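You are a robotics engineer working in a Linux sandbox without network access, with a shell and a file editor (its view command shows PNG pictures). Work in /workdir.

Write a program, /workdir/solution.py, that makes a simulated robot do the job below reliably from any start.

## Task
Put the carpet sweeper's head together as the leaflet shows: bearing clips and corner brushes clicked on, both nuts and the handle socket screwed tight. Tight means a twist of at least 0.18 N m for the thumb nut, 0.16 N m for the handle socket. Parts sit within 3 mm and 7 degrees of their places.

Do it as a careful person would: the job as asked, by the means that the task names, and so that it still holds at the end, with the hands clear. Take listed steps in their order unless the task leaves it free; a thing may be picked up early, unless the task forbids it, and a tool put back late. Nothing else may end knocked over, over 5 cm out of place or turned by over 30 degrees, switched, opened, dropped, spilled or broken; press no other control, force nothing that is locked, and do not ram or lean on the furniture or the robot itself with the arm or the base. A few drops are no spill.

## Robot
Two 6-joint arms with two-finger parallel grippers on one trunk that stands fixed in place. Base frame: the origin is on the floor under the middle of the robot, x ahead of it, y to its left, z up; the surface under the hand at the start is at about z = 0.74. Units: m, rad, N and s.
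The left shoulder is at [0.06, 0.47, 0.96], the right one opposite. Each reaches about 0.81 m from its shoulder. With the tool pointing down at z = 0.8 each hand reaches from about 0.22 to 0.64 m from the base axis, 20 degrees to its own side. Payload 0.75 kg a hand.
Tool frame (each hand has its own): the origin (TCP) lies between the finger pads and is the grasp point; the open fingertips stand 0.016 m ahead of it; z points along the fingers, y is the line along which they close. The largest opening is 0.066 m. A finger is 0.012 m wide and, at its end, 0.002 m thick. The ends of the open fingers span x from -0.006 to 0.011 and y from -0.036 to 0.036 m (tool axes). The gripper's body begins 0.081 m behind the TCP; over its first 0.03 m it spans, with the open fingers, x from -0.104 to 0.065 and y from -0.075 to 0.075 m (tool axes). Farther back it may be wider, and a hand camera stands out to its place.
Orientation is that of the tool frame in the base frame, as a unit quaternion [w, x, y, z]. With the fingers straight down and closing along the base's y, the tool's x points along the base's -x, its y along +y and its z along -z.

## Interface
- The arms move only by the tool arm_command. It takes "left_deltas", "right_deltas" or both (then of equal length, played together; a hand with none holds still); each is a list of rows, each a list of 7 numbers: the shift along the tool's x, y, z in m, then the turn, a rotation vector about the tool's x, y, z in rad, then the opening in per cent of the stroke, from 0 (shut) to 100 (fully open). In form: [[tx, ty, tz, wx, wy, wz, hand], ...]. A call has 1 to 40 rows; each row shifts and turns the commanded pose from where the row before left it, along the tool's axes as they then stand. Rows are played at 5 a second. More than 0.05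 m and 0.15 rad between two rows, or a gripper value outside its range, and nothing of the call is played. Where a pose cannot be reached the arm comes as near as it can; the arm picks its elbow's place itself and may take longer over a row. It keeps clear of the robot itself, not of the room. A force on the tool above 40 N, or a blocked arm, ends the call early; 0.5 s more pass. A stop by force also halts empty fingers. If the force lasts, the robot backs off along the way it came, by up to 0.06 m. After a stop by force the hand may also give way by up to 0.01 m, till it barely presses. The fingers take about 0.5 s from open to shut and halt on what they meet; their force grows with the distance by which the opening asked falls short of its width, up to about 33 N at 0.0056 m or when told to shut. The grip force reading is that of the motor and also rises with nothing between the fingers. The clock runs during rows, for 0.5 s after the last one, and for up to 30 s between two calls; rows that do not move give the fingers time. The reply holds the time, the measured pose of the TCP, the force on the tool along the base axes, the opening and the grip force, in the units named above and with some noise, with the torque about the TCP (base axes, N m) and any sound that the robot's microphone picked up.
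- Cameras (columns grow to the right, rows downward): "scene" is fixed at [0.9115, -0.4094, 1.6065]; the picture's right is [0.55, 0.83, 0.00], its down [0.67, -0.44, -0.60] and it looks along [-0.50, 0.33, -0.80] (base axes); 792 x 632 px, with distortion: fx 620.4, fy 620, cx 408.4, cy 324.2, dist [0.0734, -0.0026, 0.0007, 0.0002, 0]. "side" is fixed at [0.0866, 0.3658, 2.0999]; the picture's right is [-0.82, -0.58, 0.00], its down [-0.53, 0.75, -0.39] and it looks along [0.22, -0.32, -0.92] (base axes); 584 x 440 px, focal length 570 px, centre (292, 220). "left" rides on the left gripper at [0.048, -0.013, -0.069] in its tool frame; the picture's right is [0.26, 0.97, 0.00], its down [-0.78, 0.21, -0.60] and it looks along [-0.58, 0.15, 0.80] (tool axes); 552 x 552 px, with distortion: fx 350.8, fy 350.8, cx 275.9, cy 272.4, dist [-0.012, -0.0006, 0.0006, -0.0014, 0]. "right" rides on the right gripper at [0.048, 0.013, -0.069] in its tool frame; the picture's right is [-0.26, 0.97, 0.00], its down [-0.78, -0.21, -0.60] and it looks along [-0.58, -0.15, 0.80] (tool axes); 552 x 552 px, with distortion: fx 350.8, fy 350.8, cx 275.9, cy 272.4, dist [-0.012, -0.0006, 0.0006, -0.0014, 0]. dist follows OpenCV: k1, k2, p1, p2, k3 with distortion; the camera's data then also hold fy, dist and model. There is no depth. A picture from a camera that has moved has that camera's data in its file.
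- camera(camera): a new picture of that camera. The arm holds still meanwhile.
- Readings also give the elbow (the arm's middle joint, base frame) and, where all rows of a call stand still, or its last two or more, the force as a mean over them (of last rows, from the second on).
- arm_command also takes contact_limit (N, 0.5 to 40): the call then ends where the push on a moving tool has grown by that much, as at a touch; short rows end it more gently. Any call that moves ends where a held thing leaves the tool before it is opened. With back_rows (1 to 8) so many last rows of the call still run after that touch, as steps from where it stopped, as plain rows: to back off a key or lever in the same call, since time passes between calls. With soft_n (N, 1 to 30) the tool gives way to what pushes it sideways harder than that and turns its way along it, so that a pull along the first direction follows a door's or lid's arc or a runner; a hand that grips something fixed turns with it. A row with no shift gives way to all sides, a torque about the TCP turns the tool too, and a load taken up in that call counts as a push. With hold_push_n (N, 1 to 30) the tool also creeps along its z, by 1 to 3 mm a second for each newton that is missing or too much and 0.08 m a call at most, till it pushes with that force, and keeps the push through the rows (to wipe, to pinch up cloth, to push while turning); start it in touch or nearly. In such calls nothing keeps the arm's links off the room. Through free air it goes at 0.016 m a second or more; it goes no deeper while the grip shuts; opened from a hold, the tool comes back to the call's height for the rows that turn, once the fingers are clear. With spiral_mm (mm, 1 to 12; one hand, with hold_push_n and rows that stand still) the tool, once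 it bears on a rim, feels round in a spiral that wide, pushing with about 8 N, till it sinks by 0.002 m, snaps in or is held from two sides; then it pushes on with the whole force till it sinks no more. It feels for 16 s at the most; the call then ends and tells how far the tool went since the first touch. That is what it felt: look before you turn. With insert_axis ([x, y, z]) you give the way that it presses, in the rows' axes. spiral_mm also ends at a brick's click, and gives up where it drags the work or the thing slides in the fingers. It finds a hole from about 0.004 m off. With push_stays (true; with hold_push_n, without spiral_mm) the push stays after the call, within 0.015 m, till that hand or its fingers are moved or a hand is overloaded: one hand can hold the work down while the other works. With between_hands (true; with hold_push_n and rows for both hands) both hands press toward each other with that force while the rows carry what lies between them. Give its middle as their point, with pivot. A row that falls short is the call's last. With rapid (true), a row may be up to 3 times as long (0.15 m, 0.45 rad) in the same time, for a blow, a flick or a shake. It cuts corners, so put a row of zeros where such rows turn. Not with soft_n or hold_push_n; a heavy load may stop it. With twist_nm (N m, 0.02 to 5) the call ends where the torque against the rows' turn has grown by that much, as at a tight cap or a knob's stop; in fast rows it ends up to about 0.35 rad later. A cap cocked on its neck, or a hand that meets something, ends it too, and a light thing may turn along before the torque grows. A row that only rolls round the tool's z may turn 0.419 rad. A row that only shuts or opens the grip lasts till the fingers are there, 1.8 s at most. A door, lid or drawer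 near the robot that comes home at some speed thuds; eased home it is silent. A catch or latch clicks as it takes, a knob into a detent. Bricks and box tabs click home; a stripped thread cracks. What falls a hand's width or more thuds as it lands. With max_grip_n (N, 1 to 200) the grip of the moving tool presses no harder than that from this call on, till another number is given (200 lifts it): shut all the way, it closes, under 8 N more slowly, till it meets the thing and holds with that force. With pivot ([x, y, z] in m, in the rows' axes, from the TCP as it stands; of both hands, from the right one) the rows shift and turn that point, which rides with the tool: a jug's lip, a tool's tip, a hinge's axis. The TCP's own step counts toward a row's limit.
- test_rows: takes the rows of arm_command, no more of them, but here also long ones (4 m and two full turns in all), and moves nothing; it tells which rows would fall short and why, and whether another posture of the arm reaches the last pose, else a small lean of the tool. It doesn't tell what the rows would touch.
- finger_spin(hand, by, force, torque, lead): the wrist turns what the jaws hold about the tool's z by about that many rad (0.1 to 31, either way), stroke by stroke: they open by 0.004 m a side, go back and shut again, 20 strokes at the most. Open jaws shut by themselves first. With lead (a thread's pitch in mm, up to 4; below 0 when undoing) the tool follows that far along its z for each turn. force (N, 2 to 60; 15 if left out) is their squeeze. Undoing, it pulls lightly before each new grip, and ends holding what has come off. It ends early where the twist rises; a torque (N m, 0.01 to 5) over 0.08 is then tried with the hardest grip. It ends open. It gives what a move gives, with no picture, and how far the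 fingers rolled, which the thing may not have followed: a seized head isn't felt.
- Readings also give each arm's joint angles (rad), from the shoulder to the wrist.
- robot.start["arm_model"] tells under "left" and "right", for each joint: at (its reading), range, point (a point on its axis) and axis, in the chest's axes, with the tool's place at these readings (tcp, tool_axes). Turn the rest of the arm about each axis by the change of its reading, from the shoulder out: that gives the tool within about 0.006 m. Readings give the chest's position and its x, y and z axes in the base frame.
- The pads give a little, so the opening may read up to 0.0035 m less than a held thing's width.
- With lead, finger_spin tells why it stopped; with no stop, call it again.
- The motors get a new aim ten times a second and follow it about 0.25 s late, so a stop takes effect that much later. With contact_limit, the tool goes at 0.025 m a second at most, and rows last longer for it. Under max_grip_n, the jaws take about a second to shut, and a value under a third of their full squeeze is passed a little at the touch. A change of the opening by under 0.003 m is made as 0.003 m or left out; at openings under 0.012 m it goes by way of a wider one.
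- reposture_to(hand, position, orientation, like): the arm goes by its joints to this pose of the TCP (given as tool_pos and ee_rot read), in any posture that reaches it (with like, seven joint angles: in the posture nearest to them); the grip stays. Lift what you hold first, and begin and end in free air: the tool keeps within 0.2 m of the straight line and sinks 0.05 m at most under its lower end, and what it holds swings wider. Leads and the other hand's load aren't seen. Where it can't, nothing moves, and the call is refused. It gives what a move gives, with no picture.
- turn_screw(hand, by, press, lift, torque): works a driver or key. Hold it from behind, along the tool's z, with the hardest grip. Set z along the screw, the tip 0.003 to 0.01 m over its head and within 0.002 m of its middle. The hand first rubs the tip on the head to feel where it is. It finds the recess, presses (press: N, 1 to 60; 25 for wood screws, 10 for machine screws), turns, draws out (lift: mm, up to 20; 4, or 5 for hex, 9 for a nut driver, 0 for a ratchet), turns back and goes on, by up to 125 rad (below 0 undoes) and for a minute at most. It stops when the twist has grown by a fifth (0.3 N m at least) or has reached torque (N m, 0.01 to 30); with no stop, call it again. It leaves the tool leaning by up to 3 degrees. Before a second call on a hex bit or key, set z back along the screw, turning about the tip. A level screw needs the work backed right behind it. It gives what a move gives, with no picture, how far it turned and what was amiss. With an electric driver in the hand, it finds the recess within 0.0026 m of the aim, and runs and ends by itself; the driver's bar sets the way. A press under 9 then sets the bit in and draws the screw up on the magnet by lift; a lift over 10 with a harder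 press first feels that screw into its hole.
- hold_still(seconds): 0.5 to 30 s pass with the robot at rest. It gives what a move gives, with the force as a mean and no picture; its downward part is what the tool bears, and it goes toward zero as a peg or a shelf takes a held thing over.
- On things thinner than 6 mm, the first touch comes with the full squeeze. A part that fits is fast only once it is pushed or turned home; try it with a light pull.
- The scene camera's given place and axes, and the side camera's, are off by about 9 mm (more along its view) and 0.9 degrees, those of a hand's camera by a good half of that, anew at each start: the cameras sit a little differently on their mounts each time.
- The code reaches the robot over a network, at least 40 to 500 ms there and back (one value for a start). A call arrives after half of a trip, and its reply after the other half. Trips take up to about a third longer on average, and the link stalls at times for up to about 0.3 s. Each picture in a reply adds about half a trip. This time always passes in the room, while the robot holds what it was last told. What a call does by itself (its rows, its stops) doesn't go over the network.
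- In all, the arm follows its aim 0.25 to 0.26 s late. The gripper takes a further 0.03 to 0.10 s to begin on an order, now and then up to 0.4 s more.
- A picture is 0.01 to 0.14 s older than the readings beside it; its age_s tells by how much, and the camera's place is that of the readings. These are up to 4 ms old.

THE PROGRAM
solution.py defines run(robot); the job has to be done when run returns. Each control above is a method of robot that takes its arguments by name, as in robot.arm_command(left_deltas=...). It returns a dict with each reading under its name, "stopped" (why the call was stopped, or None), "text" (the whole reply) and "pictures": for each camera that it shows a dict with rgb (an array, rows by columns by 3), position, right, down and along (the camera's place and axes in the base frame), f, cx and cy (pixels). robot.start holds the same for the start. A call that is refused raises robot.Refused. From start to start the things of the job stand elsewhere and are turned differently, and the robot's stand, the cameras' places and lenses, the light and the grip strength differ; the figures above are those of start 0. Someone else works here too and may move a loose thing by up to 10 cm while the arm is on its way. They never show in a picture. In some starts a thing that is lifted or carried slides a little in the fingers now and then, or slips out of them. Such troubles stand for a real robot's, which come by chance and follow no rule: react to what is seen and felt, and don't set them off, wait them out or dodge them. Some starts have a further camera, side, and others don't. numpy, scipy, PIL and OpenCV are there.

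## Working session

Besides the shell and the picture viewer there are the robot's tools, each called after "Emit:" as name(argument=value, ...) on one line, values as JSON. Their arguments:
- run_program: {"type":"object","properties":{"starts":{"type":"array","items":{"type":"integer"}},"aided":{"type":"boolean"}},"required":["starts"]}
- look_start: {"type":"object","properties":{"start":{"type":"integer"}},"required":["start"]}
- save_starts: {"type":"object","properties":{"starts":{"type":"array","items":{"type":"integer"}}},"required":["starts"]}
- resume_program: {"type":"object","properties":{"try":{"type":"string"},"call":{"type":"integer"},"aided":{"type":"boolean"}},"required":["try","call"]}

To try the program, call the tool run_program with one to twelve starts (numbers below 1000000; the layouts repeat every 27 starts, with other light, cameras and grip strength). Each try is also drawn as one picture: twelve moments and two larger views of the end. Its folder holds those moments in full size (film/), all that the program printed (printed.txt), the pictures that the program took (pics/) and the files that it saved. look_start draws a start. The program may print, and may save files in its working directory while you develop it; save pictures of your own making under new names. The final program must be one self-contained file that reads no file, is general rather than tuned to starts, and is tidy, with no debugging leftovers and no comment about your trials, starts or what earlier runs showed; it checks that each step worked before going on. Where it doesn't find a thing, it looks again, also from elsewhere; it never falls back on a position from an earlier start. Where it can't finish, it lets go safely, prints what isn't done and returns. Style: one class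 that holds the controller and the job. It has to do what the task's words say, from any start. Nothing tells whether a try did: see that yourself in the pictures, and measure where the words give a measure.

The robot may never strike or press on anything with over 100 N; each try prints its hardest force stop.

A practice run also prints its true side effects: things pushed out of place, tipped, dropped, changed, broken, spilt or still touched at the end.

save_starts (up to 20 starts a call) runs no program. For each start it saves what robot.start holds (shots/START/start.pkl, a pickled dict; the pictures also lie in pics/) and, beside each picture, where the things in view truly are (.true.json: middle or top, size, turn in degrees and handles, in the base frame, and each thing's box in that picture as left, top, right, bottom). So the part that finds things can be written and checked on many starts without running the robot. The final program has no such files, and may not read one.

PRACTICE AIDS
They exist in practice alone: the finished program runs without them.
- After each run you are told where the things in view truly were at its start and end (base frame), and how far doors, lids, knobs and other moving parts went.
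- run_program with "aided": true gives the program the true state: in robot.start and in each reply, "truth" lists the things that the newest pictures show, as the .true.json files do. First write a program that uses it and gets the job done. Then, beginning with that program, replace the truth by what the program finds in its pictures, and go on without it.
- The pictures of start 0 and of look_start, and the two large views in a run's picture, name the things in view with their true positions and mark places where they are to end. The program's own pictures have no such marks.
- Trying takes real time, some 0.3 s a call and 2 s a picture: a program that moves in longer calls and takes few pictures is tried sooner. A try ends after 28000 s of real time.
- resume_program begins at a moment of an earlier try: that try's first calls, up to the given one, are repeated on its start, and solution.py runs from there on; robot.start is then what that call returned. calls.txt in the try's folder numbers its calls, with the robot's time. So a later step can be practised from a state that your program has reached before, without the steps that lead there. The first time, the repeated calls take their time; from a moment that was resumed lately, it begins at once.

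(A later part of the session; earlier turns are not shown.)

```bash
cd /workdir; cat src/sight.py src/motion.py
```

```text
from scipy.spatial.transform import Rotation
from belief import *
from vision import *
from models import *
from detect import *

HANDS = ('right', 'left')
LENS = {hand: pose([0.0478, s * 0.0128, -0.0692], rot(rotvec(np.array(
    [[-s * 0.2557, 0.9667, 0], [-0.776, -s * 0.205, -0.5966], [-0.5766, -s * 0.1535, 0.8025]]).T)))
    for hand, s in zip(HANDS, (1, -1))}


class Sight:
    def __init__(self, robot):
        self.robot, self.reply, self.belief = robot, robot.start, Belief()
        self.rng = np.random.default_rng(0)
        reset = self.belief.reset
        self.board = Body('board', np.eye(4), shape=SHAPES['board'])
        place = pose([-0.56, 0.025, -0.748])
        vague = spread([0.07, 0.07, 0.006], [0.003, 0.003, 0.05])
        self.base = reset(Body('base', place), carried(place) @ vague @ carried(place).T)
        self.room = Body('room', np.eye(4), shape=SHAPES['room'])
        self.platform = Body('platform', np.eye(4), self.base, SHAPES['platform'])
        self.frame = reset(Body('frame', np.eye(4), shape=SHAPES['frame']), spread([7e-4, 7e-4, 2e-4], [0.001, 0.001, 0.005]))
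        self.arm, self.lens, self.palm, self.fingers = {}, {}, {}, {}
        self.parts = [reset(Part(name), spread(0.1, 1)) for name, kind in KINDS.items() for _ in kind.seats]
        for hand in HANDS:
            arm = self.arm[hand] = reset(Arm(hand, self.base, ik(hand, self.measured(hand))), Arm.DOUBT)
            self.lens[hand] = reset(Body('lens', LENS[hand], arm), spread([0.0035, 0.0035, 0.006], 0.006))
            self.palm[hand] = Body('palm', np.eye(4), arm, SHAPES['palm'])
            self.fingers[hand] = [Body('finger', np.eye(4), arm, SHAPES[side]) for side in BOTH]
        self.take(robot.start)

    def measured(self, hand):
        return pose(self.reply[hand + '_tool_pos'], quat_matrix(self.reply[hand + '_ee_rot']))

    def take(self, reply):
        """Takes in the readings of a reply."""
        self.reply = reply
        for hand in HANDS:
            self.belief.move(self.arm[hand], ik(hand, self.measured(hand)))
            for finger, side in zip(self.fingers[hand], BOTH):
                finger.local = pose([0, side * reply[hand + '_width'] / 2, 0])
        return reply

    def bodies(self):
        hands = [body for hand in HANDS for body in (*self.fingers[hand], self.palm[hand])]
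        return [self.board, self.frame, *(part for part in self.parts if part.known), *hands, self.room, self.platform]

    def picture(self, hand):
        view = View(self.robot.camera(camera=hand)['pictures'][hand], self.lens[hand])
        self.belief.move(self.arm[hand], ik(hand, view.told @ inv(LENS[hand])))
        return view

    def align(self, view, body, least=0.3):
        """Corrects the belief by the body's edges, if enough of them are found; gives their share."""
        J = self.belief.jacobian(body, view.lens)
        before = J @ self.belief.P @ J.T + spread(1.5e-4, 0.001)
        step, after, support = view.fit(body, [b for b in self.bodies() if b is not body], before)
        if support is not None and support > least:
            self.belief.update(J, before, step, after)
        return support

    def find_lens(self, view, hand):
        """Finds how the camera sits on its mount from the outline of the fingers."""
        shifts = np.mgrid[-12:12.1:1.5, -12:12.1:1.5, -18:18.1:3].reshape(3, -1).T / 1000
        grey, score = cv2.GaussianBlur(view.hue[..., 2], (0, 0), 1.5), 0
        for finger in self.fingers[hand]:
            edges = Edges(view, finger.shape, finger.T, self.fingers[hand], most=60)
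            out = edges.normal * np.diff((edges.sides() != DARK) * 1.0, axis=0).T
            uv = view.pixels(edges.X - shifts[:, None])
            score += np.clip(sample(grey, uv + 4 * out) - sample(grey, uv - 4 * out), -0.2, 0.4).sum(1)
        J = self.belief.jacobian(view.lens, self.arm[hand])[:3]
        self.belief.measure(J, shifts[score.argmax()], np.diag([0.002, 0.002, 0.003]) ** 2)
        return all((self.align(view, finger) or 0) > 0.4 for finger in self.fingers[hand])

    def find_board(self, view, hand):
        """Finds the board by the colours of its mat and of the frame, wherever it may lie."""
        uv = view.grid(14)
        uv = uv[np.isinf(view.cast(self.fingers[hand], view.rays(uv))[0])]
        like = np.exp(likeness(sample(view.hue, uv)[:, None], np.arange(12)))
        shares = np.full((3, 12), 0.02)
        shares[0, [TABLE, DARK, MAT]], shares[1, MAT], shares[2, [DARK, MAT]] = (0.6, 0.2, 0.003), 0.8, (0.7, 0.1)
        worth = np.log(like @ shares.T / like.sum(1, keepdims=True) + 0.01)
        J = self.belief.jacobian(self.board, view.lens)
        doubt = J @ self.belief.P @ J.T
        centre, width, rays, eye = np.zeros(6), 2 * doubt, view.rays(uv), view.T[:3, 3]
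        for count in (1500, 600) + (300,) * 8:
            steps = self.rng.multivariate_normal(centre, width, count)
            R = Rotation.from_rotvec(steps[:, 3:]).as_matrix()
            d, e = rays @ R, (eye - steps[:, None, :3]) @ R
            mat, top = (np.abs(e[..., :2] + d[..., :2] * (z - e[..., 2:]) / np.minimum(d[..., 2:], -0.01) - [x, 0])
                        for x, z in ((-0.06, 0), (0, 0.025)))
            area = np.where((top < (0.098, 0.107)).all(2), 2, (mat < (0.18, 0.44)).all(2))
            score = worth[np.arange(len(uv)), area].sum(1) / 6 - ((steps @ np.linalg.inv(doubt)) * steps).sum(1) / 2
            best = steps[np.argsort(-score)[:40]]
            centre, width = best.mean(0), 1.3 * np.cov(best.T) + 0.1 * width
        self.belief.measure(J, centre, spread(0.006, 0.02))
        return min(self.align(view, self.board) or 0, self.align(view, self.frame) or 0) > 0.35

    def see(self, hand):
        """Takes a picture and corrects the belief by all that it shows."""
        view = self.picture(hand)
        if self.reply[hand + '_width'] > 0.02:
            for finger in self.fingers[hand]:
                self.align(view, finger, 0.45)
        vague = np.trace(self.belief.doubt(view.lens)[3:, 3:]) > 0.02 ** 2
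        support = self.align(view, self.board, 0.4)
        if vague and (support or 1) <= 0.4:
            self.find_board(view, hand)
        self.align(view, self.frame, 0.4)
        for part in sorted((part for part in self.parts if part.known), key=lambda part: -part.shape.radius):
            self.belief.loosen(part, spread(5e-5, 5e-4))
            part.support = self.align(view, part, 0.5)
            if part.support and not part.parent:
                self.settle(part)
        return view

    def settle(self, part):
        """A part that seems to lie about flat on the mat or on the table does lie flat there."""
        flat = lying_flat(part.kind, part.T, 0.0025)
        if flat is not None:
            rows = np.kron(np.eye(2), flat[:3, :3])[2:5]
            self.belief.measure(rows @ self.belief.jacobian(part), rows @ gap(part.T, flat), np.diag([2e-4, 0.004, 0.004]) ** 2)

    def adopt(self, part, T, view, doubt=0.002):
        """Takes the part to lie at T, where the view shows it."""
        part.parent, part.local, part.known = None, T, True
        self.belief.reset(part, spread(doubt, min(25, 1 / part.shape.radius) * doubt))
        self.settle(part)
        part.support = self.align(view, part, 0.4)

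    def choose(self, pool, lost):
        """Gives each lost part the best of the pool's poses that no other part takes up."""
        chosen = {}
        for grade, kind, T in sorted(pool, key=lambda entry: -entry[0]):
            part = next((part for part in lost if part.kind == kind and part not in chosen), None)
            body = Body(kind, T, shape=SHAPES[kind])
            taken = [other for _, other in chosen.values()] + [other for other in self.parts if other.known]
            if part and grade > 0.75 and not any(body.overlaps(other) for other in taken):
                chosen[part] = grade, body
        return chosen

    def within(self, P, anywhere):
        """Whether points are over the table where parts are laid out, or anywhere over it."""
        mat = np.abs(P[..., :2] - [-0.06, 0])
        P = apply(inv(self.room.T), P)
        table = (P[..., 0] > -0.29) & (P[..., 0] < np.where(anywhere & (np.abs(P[..., 1]) > 0.27), 0.3, 0.132)) & (P[..., 1] > -0.66) & (P[..., 1] < (0.66 if anywhere else 0.46))
        return table | np.all(mat < [0.19, 0.45], axis=-1)

    def stock(self, view, pool, lost, anywhere):
        """Adds to the pool where the view may show the lost parts, the large ones first."""
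        for large in (True, False):
            kinds = {part.kind for part in lost if (part.shape.radius > 0.04 or part.kind == 'wheel') == large}
            if kinds:
                found = [body for _, body in self.choose(pool, lost).values() if body.kind not in kinds and not large]
                search = Search(view, self.bodies() + found)
                for kind in sorted(kinds):
                    graded = [search.grade(kind, T) for T in KINDS[kind].cradles if view.shows(view.project(T[:3, 3]))]
                    pool += [(grade + 0.3, kind, T) for grade, T in graded if grade > 0.7]
                    if anywhere or not KINDS[kind].cradles:
                        pool += [(grade, kind, T) for grade, T in search.find(kind, lambda P: self.within(P, anywhere))]
import collections
import contextlib
from sight import *

OPEN = 0.066
Move = collections.namedtuple('Move', 'hand grip width goal seats')


class Trouble(Exception):
    """A step didn't go as planned."""


def lag(hand, q, way):
    """How far ahead of its reading each soft joint has to be aimed while it turns the given way."""
    load = loads(hand, q)
    friction = np.array([2, 8, 5.5, 2, 2, 2.8]) + np.abs(load) * [0, 1.9, 0, 5, 7, 0]
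    return (way * friction - load * [0, 3.55, 2, 9, 6, 0]) / 1000


def between(A, B, share):
    return pose(A[:3, 3] + share * (B[:3, 3] - A[:3, 3]), A[:3, :3] @ rot(share * gap(A, B)[3:]))


def raised(T, height):
    return pose([0, 0, height]) @ T


def eased(count):
    """Shares of a way, row by row, that begin and end gently."""
    speed = np.minimum(np.minimum(np.arange(1, count + 1) / 2, (np.arange(count, 0, -1) / 3.5) ** 1.5), 1)
    return np.cumsum(speed) / speed.sum()


class Motion(Sight):
    def __init__(self, robot):
        super().__init__(robot)
        self.aim, self.goal, self.way, self.trim = {}, {}, {}, {}
        self.tied = False
        self.opening = {hand: self.reply[hand + '_width'] for hand in HANDS}

    def anchor(self, hand):
        """Gives the arm an aim that is known exactly, and at which it stays where it is."""
        q = self.arm[hand].q
        aim = q + lag(hand, q, 0)
        T = fk(hand, aim)
        turn = np.roll(Rotation.from_matrix(T[:3, :3]).as_quat(), 1)
        self.take(self.robot.reposture_to(hand=hand, position=T[:3, 3].tolist(), orientation=turn.tolist()))
        self.aim[hand], self.goal[hand], self.way[hand], self.trim[hand] = aim, q, np.zeros(6), np.zeros(6)

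    def send(self, aims, **options):
        """Plays rows of joint aims, split up where they are too long. True if nothing stopped them."""
        steps, last = [], {hand: self.aim[hand] for hand in aims}
        for row in zip(*aims.values()):
            row = dict(zip(aims, row))
            sizes = [np.linalg.norm(gap(fk(hand, last[hand]), fk(hand, row[hand])).reshape(2, 3), axis=1) for hand in aims]
            count = int(np.max(np.array(sizes) / [0.047, 0.14])) + 1
            steps += [{hand: last[hand] + (row[hand] - last[hand]) * (i + 1) / count for hand in aims} for i in range(count)]
            last = row
        for first in range(0, len(steps), 40):
            rows = {hand + '_deltas': [] for hand in aims}
            for step in steps[first:first + 40]:
                for hand, q in step.items():
                    row = gap(fk(hand, self.aim[hand]), fk(hand, q)).tolist()
                    rows[hand + '_deltas'].append(row + [min(100.0, 100 * self.opening[hand] / OPEN)])
                    self.aim[hand] = q
            reply = self.take(self.robot.arm_command(**rows, **options))
            if reply['stopped'] or 'now the measured' in reply['text']:
                for hand in aims:
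                    self.anchor(hand)
                return False
        return True

    def standing(self, hand):
        """The joint readings, but for the small wobble of the tool about its point."""
        return ik(hand, pose(self.measured(hand)[:3, 3], fk(hand, self.goal[hand])[:3, :3]))

    def drive(self, paths, learn=0.6, **options):
        """Takes the joints' readings along paths, aiming ahead by what they lag."""
        aims = {}
        for hand, path in paths.items():
            q, aims[hand] = self.standing(hand), []
            for goal in path:
                self.trim[hand] *= math.exp(-np.linalg.norm(goal - q) / 0.3)
                self.way[hand] += (np.sign(goal - q) - self.way[hand]) * (1 - np.exp(-np.abs(goal - q) / 0.001))
                aims[hand].append(goal + lag(hand, goal, self.way[hand]) + self.trim[hand])
                q = self.goal[hand] = goal
        if not self.send(aims, **options):
            return False
        for hand, path in paths.items():
            self.trim[hand] += learn * np.clip(path[-1] - self.standing(hand), -0.01, 0.01)
        return True

    def angles(self, hand, T):
        q = self.arm[hand].angles(T)
        if not reaches(hand, fk(hand, q), -0.003):
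            raise Trouble(f'the {hand} arm does not reach')
        return q

    def line(self, hand, T, step=0.02):
        """Joint path along a straight line to T."""
        start, end = fk(hand, self.standing(hand)), fk(hand, self.angles(hand, T))
        size = np.linalg.norm(gap(start, end).reshape(2, 3), axis=1) / [step, 6 * step]
        count = int(size.max() + min(2.5, 1.5 * size.max())) + 1
        return [ik(hand, between(start, end, share)) for share in eased(count)]

    def go(self, paths, **options):
        """Drives along paths that ought to be free."""
        if not self.drive(paths, **options):
            raise Trouble(self.reply['stopped'] or 'an arm fell short')

    def shift(self, hand, T, step=0.02, **options):
        self.go({hand: self.line(hand, T, step)}, **options)

    def grip(self, hand, opening, **options):
        """Opens or shuts the fingers, and gives their width."""
        if abs(opening - self.opening[hand]) > 0.001:
            self.opening[hand] = opening
            self.send({hand: [self.aim[hand]]}, **options)
        return self.reply[hand + '_width']

    def load(self, hand):
        return next((part for part in self.parts if part.parent is self.arm[hand]), None)

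    def clearance(self, hand, T, opening, obstacles, most=0.02, load=None):
        """How near to the obstacles the hand and its load would be at T; without an opening, all but the fingers."""
        moving = [Body('', T @ pose([0, side * opening / 2, 0]), shape=SHAPES[side]) for side in BOTH if opening is not None]
        moving += [Body('', T @ body.local, shape=body.shape) for body in (self.palm[hand], load) if body]
        return min(a.apart(b, most) for a in moving for b in obstacles)

    def around(self, hand):
        """All that the hand could run into."""
        return [body for body in self.bodies() if body.parent is not self.arm[hand]]

    def fixed(self):
        """All that doesn't move with the hands."""
        return [body for body in self.bodies() if body.parent not in self.arm.values()]

    def width(self, hand):
        return max(self.opening[hand], self.reply[hand + '_width'])

    def above(self, hand, T, least=0.0):
        """The lowest pose over T at which the hand and its load are clear of everything."""
        for height in np.arange(least, 0.12, 0.005):
            if self.clearance(hand, raised(T, height), self.width(hand), self.fixed(), 0.01, self.load(hand)) >= 0.01:
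                return raised(T, height)
        return raised(T, 0.05)

    def rise(self, hand, least=0.02, step=0.012):
        T = self.above(hand, self.arm[hand].T, least)
        while not reaches(hand, fk(hand, self.arm[hand].angles(T)), -0.003) and T[2, 3] > self.arm[hand].T[2, 3]:
            T = raised(T, -0.005)
        self.shift(hand, T, step, learn=0)

    def route(self, hand, goal):
        """A joint path to the goal that goes up, across and down, as low as is safe."""
        arm, start, load = self.arm[hand], self.standing(hand), self.load(hand)
        obstacles, mat = self.around(hand), inv(self.base.T)[2, 3]

        def over(q, height, inward):
            T = fk(hand, q)
            T = raised(T, max(0, mat + height - T[2, 3]))
            T[:2, 3] += inward * (SHOULDER[hand][:2] * [6, 0.55] - T[:2, 3])
            wrist = T[:3, 3] - HAND * T[:3, 2] - SHOULDER[hand]
            T[:2, 3] -= unit(wrist[:2]) * max(0, math.hypot(*wrist[:2]) - math.sqrt(max(0.595 ** 2 - wrist[2] ** 2, 0)))
            return ik(hand, T)

        def room(q):
            return self.clearance(hand, self.base.T @ fk(hand, arm.bent(q)), self.width(hand), obstacles, load=load)

        near = min(room(start), room(goal), 0.02) - 0.003
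        for inward, height in itertools.product((0, 0.3, 0.8), (0, 0.08, 0.11, 0.14, 0.18, 0.23, 0.29)):
            corners = start, over(start, height, 0), over(start, height, inward), over(goal, height, inward), over(goal, height, 0), goal
            if np.isnan(corners).any():
                continue
            path = np.vstack([np.linspace(a, b, int(np.abs(b - a).max() / 0.03) + 2)[1:] for a, b in zip(corners, corners[1:])])
            path = np.vstack([start, path])
            poses = [fk(hand, q) for q in path]
            sizes = np.array([np.linalg.norm(gap(a, b).reshape(2, 3), axis=1) for a, b in zip(poses, poses[1:])])
            time = np.concatenate([[0], np.cumsum((sizes / [0.036, 0.125]).max(1) + 1e-6)])
            path = np.column_stack([np.interp(eased(int(time[-1]) + 3) * time[-1], time, joint) for joint in path.T])
            ends = np.array([min(math.dist(fk(hand, q)[:2, 3], T[:2, 3]) for T in (poses[0], poses[-1])) for q in path])
            if all(room(path[i]) >= min(near + 0.5 * ends[i], 0.02) for i in self.rng.permutation(len(path))):
                return path
        raise Trouble(f'no free way for the {hand} arm')

    def travel(self, hand, goal):
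        """Moves through free air to joint readings, with the other arm out of the way."""
        other = HANDS[hand == 'right']
        if abs(self.measured(other)[1, 3] - fk(hand, goal)[1, 3]) < 0.4 and not self.tied:
            self.park(other)
        self.go({hand: self.route(hand, goal)}, learn=0.3)

    def park(self, hand):
        side = 1 if hand == 'left' else -1
        goal = ik(hand, pose([0.36, side * 0.47, 0.99], ry(np.pi)))
        if np.abs(goal - self.arm[hand].q).max() > 0.1:
            self.go({hand: self.route(hand, goal)}, learn=0.3)

    def viewpoint(self, hand, point, distance, along):
        """Joint readings from which the hand's camera sees a point from about this far along this line, after their cost."""
        count, arm = 3000, self.arm[hand]
        line = unit(along + self.rng.normal(size=(count, 3)) * self.rng.choice([0.03, 0.15, 0.4], (count, 1)))
        far = distance * np.exp(np.abs(self.rng.normal(size=count)) * self.rng.choice([-0.08, 0.15, 0.4], count))
        across = unit(np.cross(line, self.rng.normal(size=(count, 3))))
        T = np.tile(np.eye(4), (count, 1, 1))
        T[:, :3, :3], T[:, :3, 3] = np.stack([across, np.cross(line, across), line], -1) @ rx(-0.2), point - line * far[:, None]
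        T = T @ inv(self.lens[hand].local)
        read = inv(self.base.T) @ T
        cost = 6 * (1 - line @ along) + 3 * np.log(far / distance) ** 2 + 0.2 * (1 + T[:, 2, 2])
        cost += 0.06 * np.linalg.norm(ik(hand, read) - arm.q, axis=1)
        cost[~reaches(hand, read, 0.014) | (T[:, 2, 2] > -0.35) | ((read[:, 0, 3] < 0.26) & (read[:, 2, 3] < 0.93))] = np.inf
        for i in np.argsort(cost)[:300]:
            if cost[i] < np.inf and self.clearance(hand, T[i], OPEN, self.fixed(), 0.03) >= 0.03:
                return cost[i], hand, arm.angles(T[i])
        return np.inf, hand, None
```

```bash
cd /workdir; cat src/plan.py src/seek.py src/work.py src/tracer.py
```

```text
from motion import *


class Plan(Motion):
    def free_places(self, part):
        """Poses in which the part can be put down, and their costs: the more room around it, the better."""
        kind, others = KINDS[part.kind], [body for body in (self.board, self.frame, *self.standing_parts()) if body is not part]
        if not kind.stands:
            free = [T for T in kind.cradles if not any(Body('', T, shape=part.shape).overlaps(other) for other in others[2:])]
            return np.array(free).reshape(-1, 4, 4), np.zeros(len(free))
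        cell, size, eye = 0.004, (120, 250), np.array([0, 0, 10.0])
        corner = self.board.shape.middle[:2] - np.multiply(size, cell / 2)
        grid = (np.indices(size).transpose(1, 2, 0) + 0.5) * cell + corner
        rays = np.insert(grid.reshape(-1, 2), 2, -eye[2], axis=1)
        depth = np.min([body.shape.cast(apply(inv(body.T), eye), rays @ body.T[:3, :3], -0.001)[0] for body in (*others, self.room)], axis=0)
        inside = np.min([0.18, 0.44] - np.abs(grid - self.board.shape.middle[:2]), axis=-1)
        free = ((1 - depth.reshape(size)) * eye[2] < 0.003) & (inside > 0.015 - 0.3 * part.shape.radius)
        room = (cv2.distanceTransform(free.astype(np.uint8), cv2.DIST_L2, 5) - 0.5) * cell
        spots, shape = grid[::2, ::2][(np.minimum(room, inside - 0.013) > 0.012)[::2, ::2]], part.shape
        body = np.stack(np.meshgrid(*(np.linspace(a, b, int((b - a) / 0.012) + 2) for a, b in zip(shape.low, shape.high))), -1).reshape(-1, 3)
        places, gaps = [], []
        for rest, period in kind.rests[:kind.stands]:
            yaws = range(0, max(period, 1), 15)
            count = min(600, 600000 // (len(yaws) * len(kind.turns) * len(kind.grips)))
            for yaw in yaws:
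                T = shape.resting(rz(math.radians(yaw)) @ rest, np.zeros(3))
                cells = ((np.unique(apply(T, body)[:, :2].round(4), axis=0) + spots[:, None] - corner) // cell).astype(int)
                left = room[cells[..., 0].clip(0, size[0] - 1), cells[..., 1].clip(0, size[1] - 1)].min(1)
                for i in self.rng.permutation(np.flatnonzero(left > 0.006))[:count]:
                    places.append(pose([*spots[i], 0]) @ T)
                    gaps.append(left[i])
        return np.array(places).reshape(-1, 4, 4), 0.6 * np.maximum(1 - np.array(gaps) / 0.035, 0)

    def standing_parts(self):
        return [part for part in self.parts if part.known and part.parent not in self.arm.values()]

    def strain(self, hand, T, base):
        """A cost for each tool pose, while the base stands at this pose: upright, near and level is best."""
        cost = 1.5 * (1 + T[..., 2, 2]) + 2 * np.abs(T[..., 2, 1])
        T = inv(base) @ T
        palm = T[..., :3, 3] - 0.1 * T[..., :3, 2]
        good = (cost < 1.2) & (np.abs(T[..., 2, 1]) < 0.3) & (T[..., 0, 3] > 0.255) & ((palm[..., 0] > 0.255) | (palm[..., 2] > 0.93))
        good[good] = reaches(hand, T[good], 0.012)
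        return np.where(good, cost + 12 * np.maximum(stretch(hand, T) - 0.555, 0), np.inf)

    def table(self, part, places, base):
        """The cost of each grip of each hand on the part at each of the places, in each of its equal turns."""
        kind = KINDS[part.kind]
        held = kind.turns[:, None] @ kind.grips
        tips = np.array([[x, y, z, 1] for x, z in ((0.0086, 0.016), (-0.0014, 0.015), (0.068, -0.062), (-0.09, -0.085)) for y in (0,)]).T
        costs = np.empty((len(places), len(HANDS), *held.shape[:2]), np.float32)
        for first in range(0, len(places), 100):
            T = places[first:first + 100, None, None] @ held
            floor = (places[first:first + 100, 2, :3] @ part.shape.corners.T).min(1) + places[first:first + 100, 2, 3]
            clear = (T[..., 2, :] @ tips - [0, 0, 0.012, 0.012]).min(-1) > floor[:, None, None] + 0.0007
            for i, hand in enumerate(HANDS):
                costs[first:first + 100, i] = np.where(clear, self.strain(hand, T, base) + kind.costs / 2, np.inf)
        return costs

    def gape(self, hand, T, width, obstacles, most=0.008):
        """How far the fingers may open at T around a thing so wide; None if the hand has no room there."""
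        if self.clearance(hand, T, None, obstacles, 0.008) >= 0.008:
            for margin in (most, 0.005, 0.003):
                opening = min(width + 2 * min(margin, most), OPEN)
                if all(self.clearance(hand, raised(T, h), opening, obstacles, 0.002) > margin / 16 for h in (0, 0.012)):
                    return opening

    def plan(self, part, seat=None, later=None):
        """The first move of the cheapest way to bring a part to its seat, by putting it down and taking it anew.

        Gives the hand, the grip, its number and the pose to carry the part to, and whether that is the seat.
        With later, a pose of the base, the move ends on the mat and the rest is reckoned from there.
        """
        kind, obstacles = KINDS[part.kind], [body for body in self.fixed() if body is not part]
        places, fees = self.free_places(part)
        places, fees = np.vstack([[part.T, self.frame.T @ seat], places]), np.concatenate([[np.inf, 0], fees + 1])
        costs = self.table(part, places, self.base.T)
        upright = -(places[1] @ kind.grips)[:, 2, 2] > math.cos(kind.lean + 0.05)
        costs[1, ..., ~upright] = np.inf
        onward = costs if later is None else self.table(part, places, later)
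        onward[1, ..., ~upright] = np.inf
        least, least_onward, checked = costs.min(2), onward.min(2), set()

        def step(table, values, here):
            """For each hand and grip the best place to go to, and the cost from each of the places here on."""
            total = table + (values + fees)[:, None, None]
            return total.argmin(0), (table[here] + total.min(0)).reshape(len(table[here]), -1)

        def feasible(place, side, grip):
            turn = costs[place, side, :, grip].argmin()
            if (place, side, turn, grip) not in checked:
                if not self.gape(HANDS[side], places[place] @ kind.turns[turn] @ kind.grips[grip], kind.widths[grip], obstacles):
                    costs[place, side, turn, grip] = np.inf
                    least[place, side, grip] = costs[place, side, :, grip].min()
                    if later is None:
                        least_onward[place, side, grip] = least[place, side, grip]
                    return False
                checked.add((place, side, turn, grip))
            return True

        for _ in range(600):
            values, stages = np.where(np.arange(len(places)) == 1, 0, np.inf), []
            for _ in range(3):
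                stages.append(step(least_onward, values, slice(None)))
                values = np.minimum(values, stages[-1][1].min(1))
            if later is not None:
                values = np.where(np.arange(len(places)) == 1, np.inf, np.minimum(values, 20))
            moves, place = [], 0
            for goals, totals in [step(least, values, slice(1))] + stages[::-1] * (later is None):
                if place != 1 and np.isfinite(totals[place].min()):
                    side, grip = divmod(totals[place].argmin(), len(kind.grips))
                    moves.append((place, side, grip, goals[side, grip]))
                    place = goals[side, grip]
            if not moves:
                break
            if all(feasible(end, side, grip) for start, side, grip, goal in moves for end in (start, goal)):
                start, side, grip, goal = moves[0]
                first, second = (kind.turns[costs[end, side, :, grip].argmin()] for end in (start, goal))
                return Move(HANDS[side], first @ kind.grips[grip], kind.widths[grip], places[goal] @ second @ inv(first), goal == 1)
        raise Trouble(f'no way to bring the {part.kind} to its seat')
from plan import *


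class Seek(Plan):
    def look_at(self, point, distance, along=-UP):
        """A view of the point by the hand that gets there best; None if neither does."""
        options = [self.viewpoint(hand, point, distance, unit(along)) for hand in HANDS if not self.load(hand)]
        for cost, hand, q in sorted(options, key=lambda option: option[0]):
            if cost < np.inf:
                self.opening[hand] = OPEN
                with contextlib.suppress(Trouble):
                    self.travel(hand, q)
                    return self.see(hand)

    def lost(self):
        return [part for part in self.parts if not part.known]

    def examine(self, kind, T):
        """Looks closely, from up to three sides, at where a part of this kind seems to be, and adopts what lies there."""
        radius, point, searches, pool = SHAPES[kind].radius, T[:3, 3], [], []
        kinds = sorted({part.kind for part in self.lost() if part.kind == kind or max(radius, part.shape.radius) < 0.035})
        side = T[:3, 2] * np.sign(T[0, 2]) * 1.6 if kind == 'socket' and abs(T[2, 2]) < 0.5 else np.array([0.8, 0.6 * np.sign(-point[1] - 0.05), 0])
        for enough in (1.3, 1.1, 0.85):
            view = self.look_at(point, 0.13 + 1.2 * radius, 0.45 * side - UP)
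            side = rz(2.2) @ side
            if view is None or not kinds:
                continue
            searches.append(Search(view, self.bodies()))
            pool += [(kind, T)] * (kind in kinds) + [(name, found[1]) for name in kinds for found in searches[-1].find(
                name, lambda P: np.linalg.norm((P - point)[..., :2], axis=-1) < radius + 0.025, 2, 3)]
            graded = []
            for name, pose_found in pool:
                fits = [search.grade(name, pose_found) for search in searches]
                graded.append((np.mean([fit[0] for fit in fits]), name, fits[-1][1]))
            chosen = self.choose(graded, self.lost())
            if not chosen and len(searches) > 1 or max((entry[0] for entry in graded), default=0) < 0.45:
                return
            for part, (grade, body) in list(chosen.items())[:1]:
                if grade > enough:
                    return self.adopt(part, body.T, view)

    def seek(self, near=None):
        """Looks over the table for the lost parts, from near a point on; then closer and from other sides."""
        for distance, anywhere, along in ((0.3, near is not None, [0.15, 0, -1]), (0.25, True, [0.3, 0.4, -1]), (0.2, True, [0, -0.4, -1])):
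            spots = np.mgrid[-0.27:0.3:0.03, -0.63:0.64:0.03, :1].reshape(3, -1).T
            spots = spots[self.within(spots, anywhere)]
            centre = np.array([-0.1, -0.25, 0]) if near is None else near * [1, 1, 0]
            while len(spots) and self.lost():
                first = spots[(np.linalg.norm(spots - centre, axis=1) - 3 * np.minimum(on_mat(spots) + 0.05, 0)).argmin()]
                middle = spots[np.linalg.norm(spots - first, axis=1) < distance / 2].mean(0)
                view = self.look_at(middle, distance, along)
                seen = (np.linalg.norm(spots - middle, axis=1) < 0.06) | np.all(spots == first, axis=1)
                if view:
                    rays, uv = spots + 0.01 * UP - view.T[:3, 3], view.project(spots)
                    hidden = view.cast([body for body in self.bodies() if body.parent in self.arm.values()], rays, -0.006)[0] < 1
                    seen |= ~hidden & np.all(np.abs(uv - view.c) < 0.43 * view.size, axis=1) & (np.linalg.norm(rays, axis=1) < 1.5 * distance)
                    self.take_stock(view, anywhere)
                spots = spots[~seen]

    def take_stock(self, view, anywhere):
        """Adopts the lost parts that the view shows in their cradles, and examines the others that it may show."""
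        pool, loose = [], []
        self.stock(view, pool, self.lost(), anywhere)
        for part, (grade, body) in self.choose(pool, self.lost()).items():
            cradle = [T for T in KINDS[part.kind].cradles if math.dist(T[:3, 3], body.T[:3, 3]) < 0.004 and grade > 1.3]
            if cradle:
                self.adopt(part, cradle[0], view, 0.0007)
            else:
                loose.append(body)
        for body in loose:
            if not any(body.overlaps(part) for part in self.parts if part.known):
                self.examine(body.kind, body.T)
from seek import *


class Job(Seek):
    def prepare(self):
        for hand in HANDS:
            self.anchor(hand)
        for hand in HANDS:
            view = self.picture(hand)
            self.find_lens(view, hand)
            self.find_board(view, hand)
        self.seek()
        self.home = self.base.T

    def aim_at(self, hand, target, tolerance, tries=3):
        """Moves and looks till the tool stands at a target that is known the better, the more is seen."""
        for _ in range(tries):
            self.shift(hand, target(), 0.012)
            self.see(hand)
            if math.dist(self.arm[hand].T[:2, 3], target()[:2, 3]) < tolerance and abs((self.arm[hand].T - target())[2, 3]) < 0.001:
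                break

    def pick(self, part, move):
        hand, before = move.hand, part.T
        obstacles = [body for body in self.fixed() if body is not part]
        self.opening[hand] = self.gape(hand, part.T @ move.grip, move.width, obstacles)
        self.travel(hand, self.angles(hand, self.above(hand, part.T @ move.grip, 0.035)))
        self.see(hand)
        if part.support is not None and part.support < 0.5:
            part.known = False
            raise Trouble(f'the {part.kind} is not where it was')
        self.aim_at(hand, lambda: raised(part.T @ move.grip, 0.012), 0.002, 1)
        self.aim_at(hand, lambda: part.T @ move.grip, 0.001, 2)
        width = self.grip(hand, 0)
        if not -0.005 < width - move.width < 0.003:
            raise Trouble(f'the fingers missed the {part.kind}')
        self.belief.attach(part, self.arm[hand])
        self.centre(part, move.grip)
        self.rise(hand, 0.025, 0.008)

    def centre(self, part, grip):
        """The part lies squarely between the fingers, as in this grip, but may have slid along them."""
        held = part.local @ grip
        held = pose(held[:3, 3] * [1, 0, 1], rot(np.cross(held[:3, 1], [0, 1, 0])) @ held[:3, :3])
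        part.local = held @ inv(grip)
        doubt = spread([0.0015, 0.0002, 0.0015], [0.008, 0.05, 0.012])
        self.belief.reset(part, carried(part.local) @ doubt @ carried(part.local).T)

    def release(self, part, move, parent=None):
        hand = move.hand
        obstacles = [body for body in self.fixed() if body is not part]
        self.belief.attach(part, parent)
        self.belief.loosen(part, spread(0.001, 0.02))
        self.grip(hand, self.gape(hand, self.arm[hand].T, move.width, obstacles, 0.005) or move.width + 0.004)
        self.rise(hand, 0.03, 0.006)
        self.see(hand)

    def put(self, part, move):
        hand = move.hand

        def target(height):
            return raised(move.goal, height) @ inv(part.local)

        self.travel(hand, self.angles(hand, self.above(hand, target(0.025))))
        self.see(hand)
        self.aim_at(hand, lambda: target(0.005), 0.003, 1)
        self.shift(hand, target(-0.0005), 0.003, learn=0)
        self.release(part, move)

    def insert(self, part, move):
        hand, kind, seat = move.hand, KINDS[part.kind], inv(self.frame.T) @ move.goal

        def target(height):
            return raised(self.frame.T @ seat, height) @ inv(part.local)

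        def height():
            return (inv(seat) @ inv(self.frame.T) @ part.T)[2, 3]

        self.travel(hand, self.angles(hand, self.above(hand, target(kind.entry + 0.012))))
        self.see(hand)
        for attempt in range(4):
            self.aim_at(hand, lambda: target(kind.entry + 0.003), 0.0005)
            self.shift(hand, target(kind.entry - 0.005), 0.004, learn=0)
            if height() < kind.entry - 0.0025:
                break
        self.shift(hand, target(-0.002), 0.005, learn=0)
        self.see(hand)
        self.release(part, move, self.frame)
        part.done = True

    def handles(self, hand, goal):
        """The best pose and opening in which the hand can hold a cradle, both now and with the base at goal."""
        if hand == 'right':
            holds = [(T[:3, 3] * [1, 1, 0] + [0, 0, 0.012], 0, 0.031) for T in KINDS['wheel'].cradles]
        else:
            holds = [(T[:3, 3] * [1, 1, 0] + [0, side * 0.063, 0.004], np.pi / 2, 0.024) for T in KINDS['comb'].cradles for side in BOTH]
        options = [(pose(point, rz(yaw + flip) @ ry(np.pi)) @ pose([-0.0036, 0, -0.016]), width) for point, yaw, width in holds for flip in (0, np.pi)]
        poses = np.array([T for T, _ in options])
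        costs = self.strain(hand, poses, self.base.T) + self.strain(hand, poses, goal) + np.abs(np.abs(poses[:, 1, 3]) - 0.26)
        for i in np.argsort(costs):
            opening = costs[i] < np.inf and self.gape(hand, *options[i], self.fixed(), 0.005)
            if opening:
                return options[i][0], opening
        raise Trouble(f'the {hand} hand finds no hold on the board')

    def drag(self, goal):
        """Slides the board with both hands, till the base stands at goal as seen from it."""
        holds = {hand: self.handles(hand, goal) for hand in HANDS}
        for hand, (T, opening) in holds.items():
            self.opening[hand] = opening
            self.travel(hand, self.angles(hand, self.above(hand, T, 0.04)))
            self.see(hand)
            self.aim_at(hand, lambda: raised(T, 0.02), 0.002, 1)
            self.aim_at(hand, lambda: T, 0.0015, 1)
            self.grip(hand, 0)
            self.tied = True
        first, table = {hand: self.measured(hand) for hand in HANDS}, inv(self.base.T) @ self.room.T
        start, end = inv(self.base.T), inv(goal)
        done = np.eye(4)
        for _ in range(3):
            rest = end @ inv(done @ start)
            far = math.dist((done @ start)[:3, 3], end[:3, 3])
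            if far < 0.003:
                break
            ends = {hand: rest @ fk(hand, self.goal[hand]) for hand in HANDS}
            paths = {hand: [ik(hand, between(fk(hand, self.goal[hand]), ends[hand], share)) for share in eased(int(far / 0.008) + 4)] for hand in HANDS}
            if not self.drive(paths, learn=0):
                break
            done = planar([first[hand][:3, 3] for hand in HANDS], [self.measured(hand)[:3, 3] for hand in HANDS])
        done = planar([first[hand][:3, 3] for hand in HANDS], [self.measured(hand)[:3, 3] for hand in HANDS])
        self.base.local = inv(done @ start)
        self.belief.loosen(self.base, carried(self.base.T) @ spread([0.003, 0.003, 0.001], [0.002, 0.002, 0.008]) @ carried(self.base.T).T)
        for hand in HANDS:
            self.anchor(hand)
        for hand, (T, opening) in holds.items():
            self.grip(hand, opening)
        for hand in HANDS:
            self.rise(hand, 0.05, 0.008)
            self.see(hand)
        self.room.local = level(self.base.T @ table)
        self.tied = False

    def workplace(self):
        """The pose of the base, as seen from the board, at which the right arm reaches all seats from above."""
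        board = inv(self.home)
        y = max(board[1, 3] - 0.175, -0.2)
        x = SHOULDER['right'][0] - 0.08 + math.sqrt(0.565 ** 2 - (y - SHOULDER['right'][1]) ** 2)
        return inv(pose([x, y, 0], rz(min(0, 4 * (x - 0.472)))) @ inv(level(board)) @ board)

    def tidy(self):
        """Moves the parts onto the mat that the board would shove, leave behind or carry out of reach."""
        later = self.workplace()
        for part in sorted(self.standing_parts(), key=lambda part: -part.shape.radius):
            corners = apply(part.T, part.shape.corners)
            over = np.max(np.abs(corners[:, :2] - self.board.shape.middle[:2]) - [0.18, 0.44])
            place = apply(inv(later), part.T[:3, 3])
            cramped = place[0] < 0.275 or apply(inv(self.room.T) @ self.base.T, place)[1] < -0.585
            if over > min(0.3 * part.shape.radius, 0.02) or corners[:, 2].min() < -0.002 or cramped and part.kind != 'comb':
                move = self.plan(part, KINDS[part.kind].seats[0], later)
                self.pick(part, move)
                self.put(part, move)

    def install(self, name, seat):
        for _ in range(5):
            part = next(part for part in self.parts if part.kind == name and not part.done)
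            move = self.plan(part, seat)
            self.pick(part, move)
            if move.seats:
                return self.insert(part, move)
            self.put(part, move)

    def steps(self):
        yield self.prepare,
        yield self.tidy,
        yield lambda: self.drag(self.workplace()),
        for name, kind in KINDS.items():
            for seat in kind.seats:
                yield self.install, name, seat
        yield lambda: self.drag(self.home),
"""Development only: traces the job, saves snapshots and checkpoints."""
import pickle, os, time, traceback, io, functools
from work import *
np.set_printoptions(precision=1,suppress=True,linewidth=200)
NAMES={id(s):k for k,s in SHAPES.items()}
class P(pickle.Pickler):
    def persistent_id(s,o):
        if isinstance(o,Shape): return ('s',NAMES[id(o)])
        if isinstance(o,Link): return ('r',0)
class U(pickle.Unpickler):
    def persistent_load(s,p): return SHAPES[p[1]] if p[0]=='s' else None
def dump(o,f): P(open(f,'wb')).dump(o)
def load(f): return U(open(f,'rb')).load()
G=dict(n=0,t=0,depth=0,out=None,snap=True,truth={},job=None)
def say(*a):
    if G['out']: print(f"{G['n']:4d} {G['t']:5.0f} "+' '*G['depth'],*a,file=G['out'],flush=True)
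STD=('time','left_','right_','chest','left joints','right joints')
class Link:
    def __init__(s,robot): s.robot=robot; s.start=robot.start; s.Refused=robot.Refused
    def __getattr__(s,name):
        def call(**kw):
            r=getattr(s.robot,name)(**kw); G['n']+=1; G['t']=r.get('time',G['t'])
            G['truth']=r.pop('truth',None) or G['truth']
            if name=='camera': G['pic']=r
            else:
                r.pop('pictures',None)
                ex=[l for l in r['text'].split('\n') if not l.startswith(STD)]
                if ex: say('!!',name,' | '.join(ex)[:420])
            return r
        return call
def mm(T): return (T[:3,3]*1e3).round(1)
def deg(R): return np.degrees(rotvec(R[:3,:3])).round(1)
def tilt(T): return round(math.degrees(math.acos(min(1,abs(T[2,2])))))
def seat_error(j,p):
    k=KINDS[p.kind]; M=inv(j.frame.T)@p.T
    S=min((S@t for S in k.seats for t in k.turns),key=lambda S:math.dist(S[:3,3],M[:3,3])*50+np.linalg.norm(gap(S,M)[3:]))
    return f'{(M[:3,3]-S[:3,3])*1e3} {deg(M[:3,:3]@S[:3,:3].T)}'
def brief(a):
    if isinstance(a,Part): return a.kind if not a.known else f'{a.kind}@{mm(a.T).round()}t{tilt(a.T)}'
    if isinstance(a,Move): return f'{a.hand[0]}>{mm(a.goal).round()}'+('SEAT' if a.seats else '')
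    if isinstance(a,np.ndarray): return str(mm(a).round() if a.shape==(4,4) else (a*1e3).round())
    if isinstance(a,float): return f'{a:.4f}'
    return '' if callable(a) or isinstance(a,View) else str(a)
def traced(name,before=True,after=None):
    f=getattr(Job,name)
    def g(s,*a,**k):
        if before: say(name,*map(brief,a))
        G['depth']+=before; t=time.process_time()
        try: r=f(s,*a,**k)
        except Trouble as e:
            if not getattr(e,'told',0): say('TROUBLE',e); e.told=1
            raise
        finally: G['depth']-=before
        if after: after(s,r,time.process_time()-t,*a)
        return r
    setattr(Job,name,g)
def seen(s,v,t,hand):
    p=s.load(hand) or getattr(s,'focus',None); txt=''
    if p is not None and p.known:
        txt=f'{p.kind} s{p.support or 0:.2f} '
        near=min(math.dist(S[:2,3],p.T[:2,3]) for S in KINDS[p.kind].seats)<.012
        txt+='err '+seat_error(s,p) if near else f'{mm(p.T)} t{tilt(p.T)}'
        if p.parent in s.arm.values(): txt+=f' in hand {mm(p.local)}'
    low=[f'{q.kind}:{q.support:.2f}' for q in s.parts if q.known and q.support is not None and q.support<.45 and q is not p]
    say('see',hand[0],f"b{G.get('board') or 0:.2f} f{G.get('frame') or 0:.2f}",txt,*low)
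def aligned(s,r,t,view,body,*a): G[body.kind]=r
def moved(s,r,t,hand,T,*a):
    say('shift',hand[0],'miss',(s.arm[hand].T[:3,3]-T[:3,3])*1e3,'F',np.array(s.reply[hand+'_force']).round(),'w%.1f'%(s.reply[hand+'_width']*1e3))
def hook():
    for n in ('pick','put','insert','release','drag','tidy','install','seek','examine','adopt','press','screw','recover','feel'):
        if hasattr(Job,n): traced(n)
    traced('plan',False,lambda s,m,t,p,*a:(setattr(s,'focus',p),say('plan',brief(p),brief(m),'lean',tilt(p.T@m.grip),tilt(m.goal@m.grip),'goal tilt',tilt(m.goal),'cpu %.1f'%t)))
    traced('see',False,seen); traced('align',False,aligned); traced('shift',False,moved)
    traced('grip',False,lambda s,w,t,h,o:say('grip',h[0],'%.1f -> %.1f'%(o*1e3,w*1e3)))
    traced('choose',False,lambda s,c,t,*a:G.update(chosen=c))
    traced('stock',False,lambda s,c,t,v,pool,lost,*a:say('stock cpu %.1f'%t,*[f'{p.kind}{mm(b.T).round()}:{g:.2f}' for p,(g,b) in s.choose(pool,lost).items()]))
    pic=Job.picture
    def picture(s,hand):
        v=pic(s,hand)
        if G['snap'] and G['out']: dump((s,hand,G['pic'],G['truth']),f"snap/{G['n']}.pkl")
        return v
    Job.picture=picture
def session(robot,resume=None,until=99,extra=None,snap=True):
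    hook(); G['out']=open('trace.txt','w'); G['snap']=snap; os.makedirs('snap',exist_ok=True); link=Link(robot); first=0
    if resume:
        job,first,G['n']=load(resume); job.robot=link
    else: job=Job(link)
    try:
        for i,(f,*a) in enumerate(job.steps()):
            if first<=i<until:
                f(*a); dump((job,i+1,G['n']),f'snap/step{i+1}.pkl'); say('== step',i+1,'call',G['n'])
        if extra: extra(job)
    except BaseException:
        say(' | '.join(l.strip()[-70:] for l in traceback.format_exc().split('\n') if 'tracer' not in l and '^' not in l and 'f(s,*a' not in l)[-600:])
```

```bash
cd /workdir; cat tools/tr.sh; W=170 tools/tr.sh 17_0 | head -150
```

```text
#!/bin/bash
# tr.sh run_start [from-call] [to-call] : compact trace
r=$(printf "%03d" ${1%_*}); awk -v a=${2:-0} -v b=${3:-99999} '$1>=a && $1<=b' /workdir/runs/${r}_start${1#*_}/trace.txt | sed 's/  */ /g; s/\[ /[/g; s/\. / /g; s/\.\]/]/g; s/^ //' | cut -c1-${W:-190}
4 2 seek
7 9 see r b0.64 f0.79 
7 9 stock cpu 2.5 clip[-107 -163 4]:1.63 clip[-161 -299 4]:1.60 brush[-180 -218 11]:1.49 yoke[-145 -59 27]:1.34 wheel[-31 -336 25]:1.34 wheel[-31 -220 25]:1.33 roller[59 
7 9 adopt yoke [-145 -60 27] 0.0007
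7 9 adopt wheel [-30 -336 25] 0.0007
7 9 adopt wheel [-30 -220 25] 0.0007
7 9 examine clip [-107 -163 4]
9 14 see r b0.78 f0.74 
9 14 adopt clip [-107 -164 4] 
9 14 examine clip [-161 -299 4]
11 18 see r b0.63 f0.75 
11 18 adopt clip [-160 -299 4] 
11 18 examine brush [-180 -218 11]
13 21 see r b0.67 f0.69 
13 21 adopt brush [-179 -218 11] 
13 21 examine roller [59 -310 25]
15 24 see r b0.68 f0.00 
17 31 see r b0.70 f0.72 
19 34 see r b0.62 f0.00 
19 34 adopt roller [60 -310 20] 
19 34 examine brush [-168 -436 11]
21 39 see r b0.68 f0.00 
23 44 see r b0.65 f0.00 
23 44 adopt brush [-168 -435 11] 
23 44 examine wheel [-31 -278 25]
25 48 see r b0.71 f0.69 
27 53 see r b0.63 f0.62 
27 53 examine wheel [-30 -394 25]
29 57 see r b0.68 f0.75 
31 62 see r b0.67 f0.00 
33 66 see r b0.67 f0.69 
33 66 stock cpu 1.4 wheel[-30 -278 25]:1.28 socket[-218 -139 11]:1.09 nut[-208 53 7]:0.92
33 66 examine wheel [-30 -278 25]
35 71 see r b0.72 f0.73 
37 75 see r b0.63 f0.60 
37 75 examine socket [-218 -139 11]
40 87 see l b0.72 f0.68 
43 98 see r b0.65 f0.66 
45 103 see r b0.61 f0.00 
45 103 adopt socket [-219 -144 11] 
45 103 examine nut [-208 53 7]
48 116 see l b0.70 f0.66 
48 116 adopt nut [-208 53 8] 
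50 119 see r b0.68 f0.00 
50 119 stock cpu 0.5 wheel[-30 -394 25]:1.20
50 119 examine wheel [-30 -394 25]
52 122 see r b0.65 f0.00 
54 127 see r b0.63 f0.61 socket:0.34
57 136 see r b0.74 f0.69 socket:0.26
57 136 stock cpu 0.5
59 141 see r b0.77 f0.67 
59 141 stock cpu 0.5
61 146 see r b0.72 f0.00 
61 146 stock cpu 0.5
63 151 see l b0.65 f0.69 
63 151 stock cpu 1.2 nut[-246 110 3]:1.55 comb[-204 160 23]:1.47 comb[-145 160 22]:1.39 pan[-208 344 16]:0.85
63 151 adopt comb [-205 160 23] 0.0007
63 151 adopt comb [-145 160 23] 0.0007
63 151 examine nut [-246 110 3]
65 155 see l b0.73 f0.68 
65 155 adopt nut [-246 110 4] 
65 155 examine pan [-208 344 16]
67 158 see l b0.57 f0.67 
67 158 adopt pan [-207 340 22] 
69 163 see r b0.74 f0.00 
69 163 stock cpu 0.3
71 166 see l b0.70 f0.70 
71 166 stock cpu 1.2 pan[-138 378 23]:1.60 hood[10 300 25]:1.23
71 166 examine pan [-138 378 23]
73 170 see l b0.58 f0.68 
73 170 adopt pan [-138 378 22] 
73 170 examine hood [10 300 25]
75 173 see l b0.61 f0.70 
75 173 adopt hood [11 300 24] 
77 176 see l b0.79 f0.73 
77 176 stock cpu 0.3
79 180 see l b0.77 f0.73 comb:0.37
79 180 stock cpu 0.2
81 184 see l b0.71 f0.48 
81 184 stock cpu 0.3
83 187 see l b0.68 f0.73 
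83 187 stock cpu 0.2
85 190 see r b0.70 f0.73 
85 190 stock cpu 0.7
87 193 see r b0.75 f0.72 
87 193 stock cpu 0.3
89 196 see r b0.69 f0.72 
89 196 stock cpu 0.7 wheel[-31 -394 25]:1.19
89 196 examine wheel [-31 -394 25]
91 199 see r b0.68 f0.75 
93 204 see r b0.64 f0.68 socket:0.31
95 208 see r b0.77 f0.73 
95 208 stock cpu 0.6
97 212 see r b0.73 f0.71 socket:0.31
97 212 stock cpu 0.7 wheel[-32 -394 25]:1.07
97 212 examine wheel [-32 -394 25]
99 216 see r b0.71 f0.74 
101 220 see r b0.67 f0.00 socket:0.29
103 225 see r b0.74 f0.68 socket:0.27
103 225 stock cpu 1.0
105 229 see r b0.75 f0.71 socket:0.20
105 229 stock cpu 0.5 wheel[-31 -278 25]:1.03
105 229 examine wheel [-31 -278 25]
107 232 see r b0.72 f0.73 
109 237 see r b0.68 f0.67 socket:0.40
111 241 see r b0.70 f0.70 
111 241 stock cpu 0.3
113 246 see r b0.82 f0.72 
113 246 stock cpu 0.4
115 253 see l b0.80 f0.73 
115 253 stock cpu 0.8
117 257 see l b0.70 f0.67 
117 257 stock cpu 0.2
119 261 see r b0.76 f0.00 
119 261 stock cpu 0.7
121 265 see l b0.79 f0.00 
121 265 stock cpu 0.2
123 268 see r b0.85 f0.00 
123 268 stock cpu 0.2
125 271 see l b0.72 f0.00 pan:0.33
125 271 stock cpu 0.7
127 276 see l b0.84 f0.00 
127 276 stock cpu 0.2
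129 279 see r b0.72 f0.70 
129 279 stock cpu 0.4
131 284 see l b0.78 f0.00 
131 284 stock cpu 0.2
134 296 see l b0.84 f0.00 
134 296 stock cpu 0.2
136 300 see l b0.82 f0.00 
136 300 stock cpu 0.3
138 302 see l b0.00 f0.00 
138 302 stock cpu 0.3
140 307 see l b0.00 f0.00 
140 307 stock cpu 0.2
142 314 see r b0.65 f0.67 
142 314 stock cpu 0.5 wheel[-30 -278 25]:1.44
142 314 adopt wheel [-30 -278 25] 0.0007
144 316 see r b0.74 f0.00 
144 316 stock cpu 0.7
146 320 see r b0.71 f0.65 wheel:0.19
146 320 stock cpu 0.5
148 323 see r b0.75 f0.63 socket:0.35
148 323 stock cpu 0.5
150 326 see r b0.65 f0.00 
150 326 stock cpu 0.7 wheel[-31 -394 25]:1.11
150 326 examine wheel [-31 -394 25]
152 331 see r b0.71 f0.75 
154 336 see r b0.70 f0.00 socket:0.28
159 366 see l b0.72 f0.65 
```

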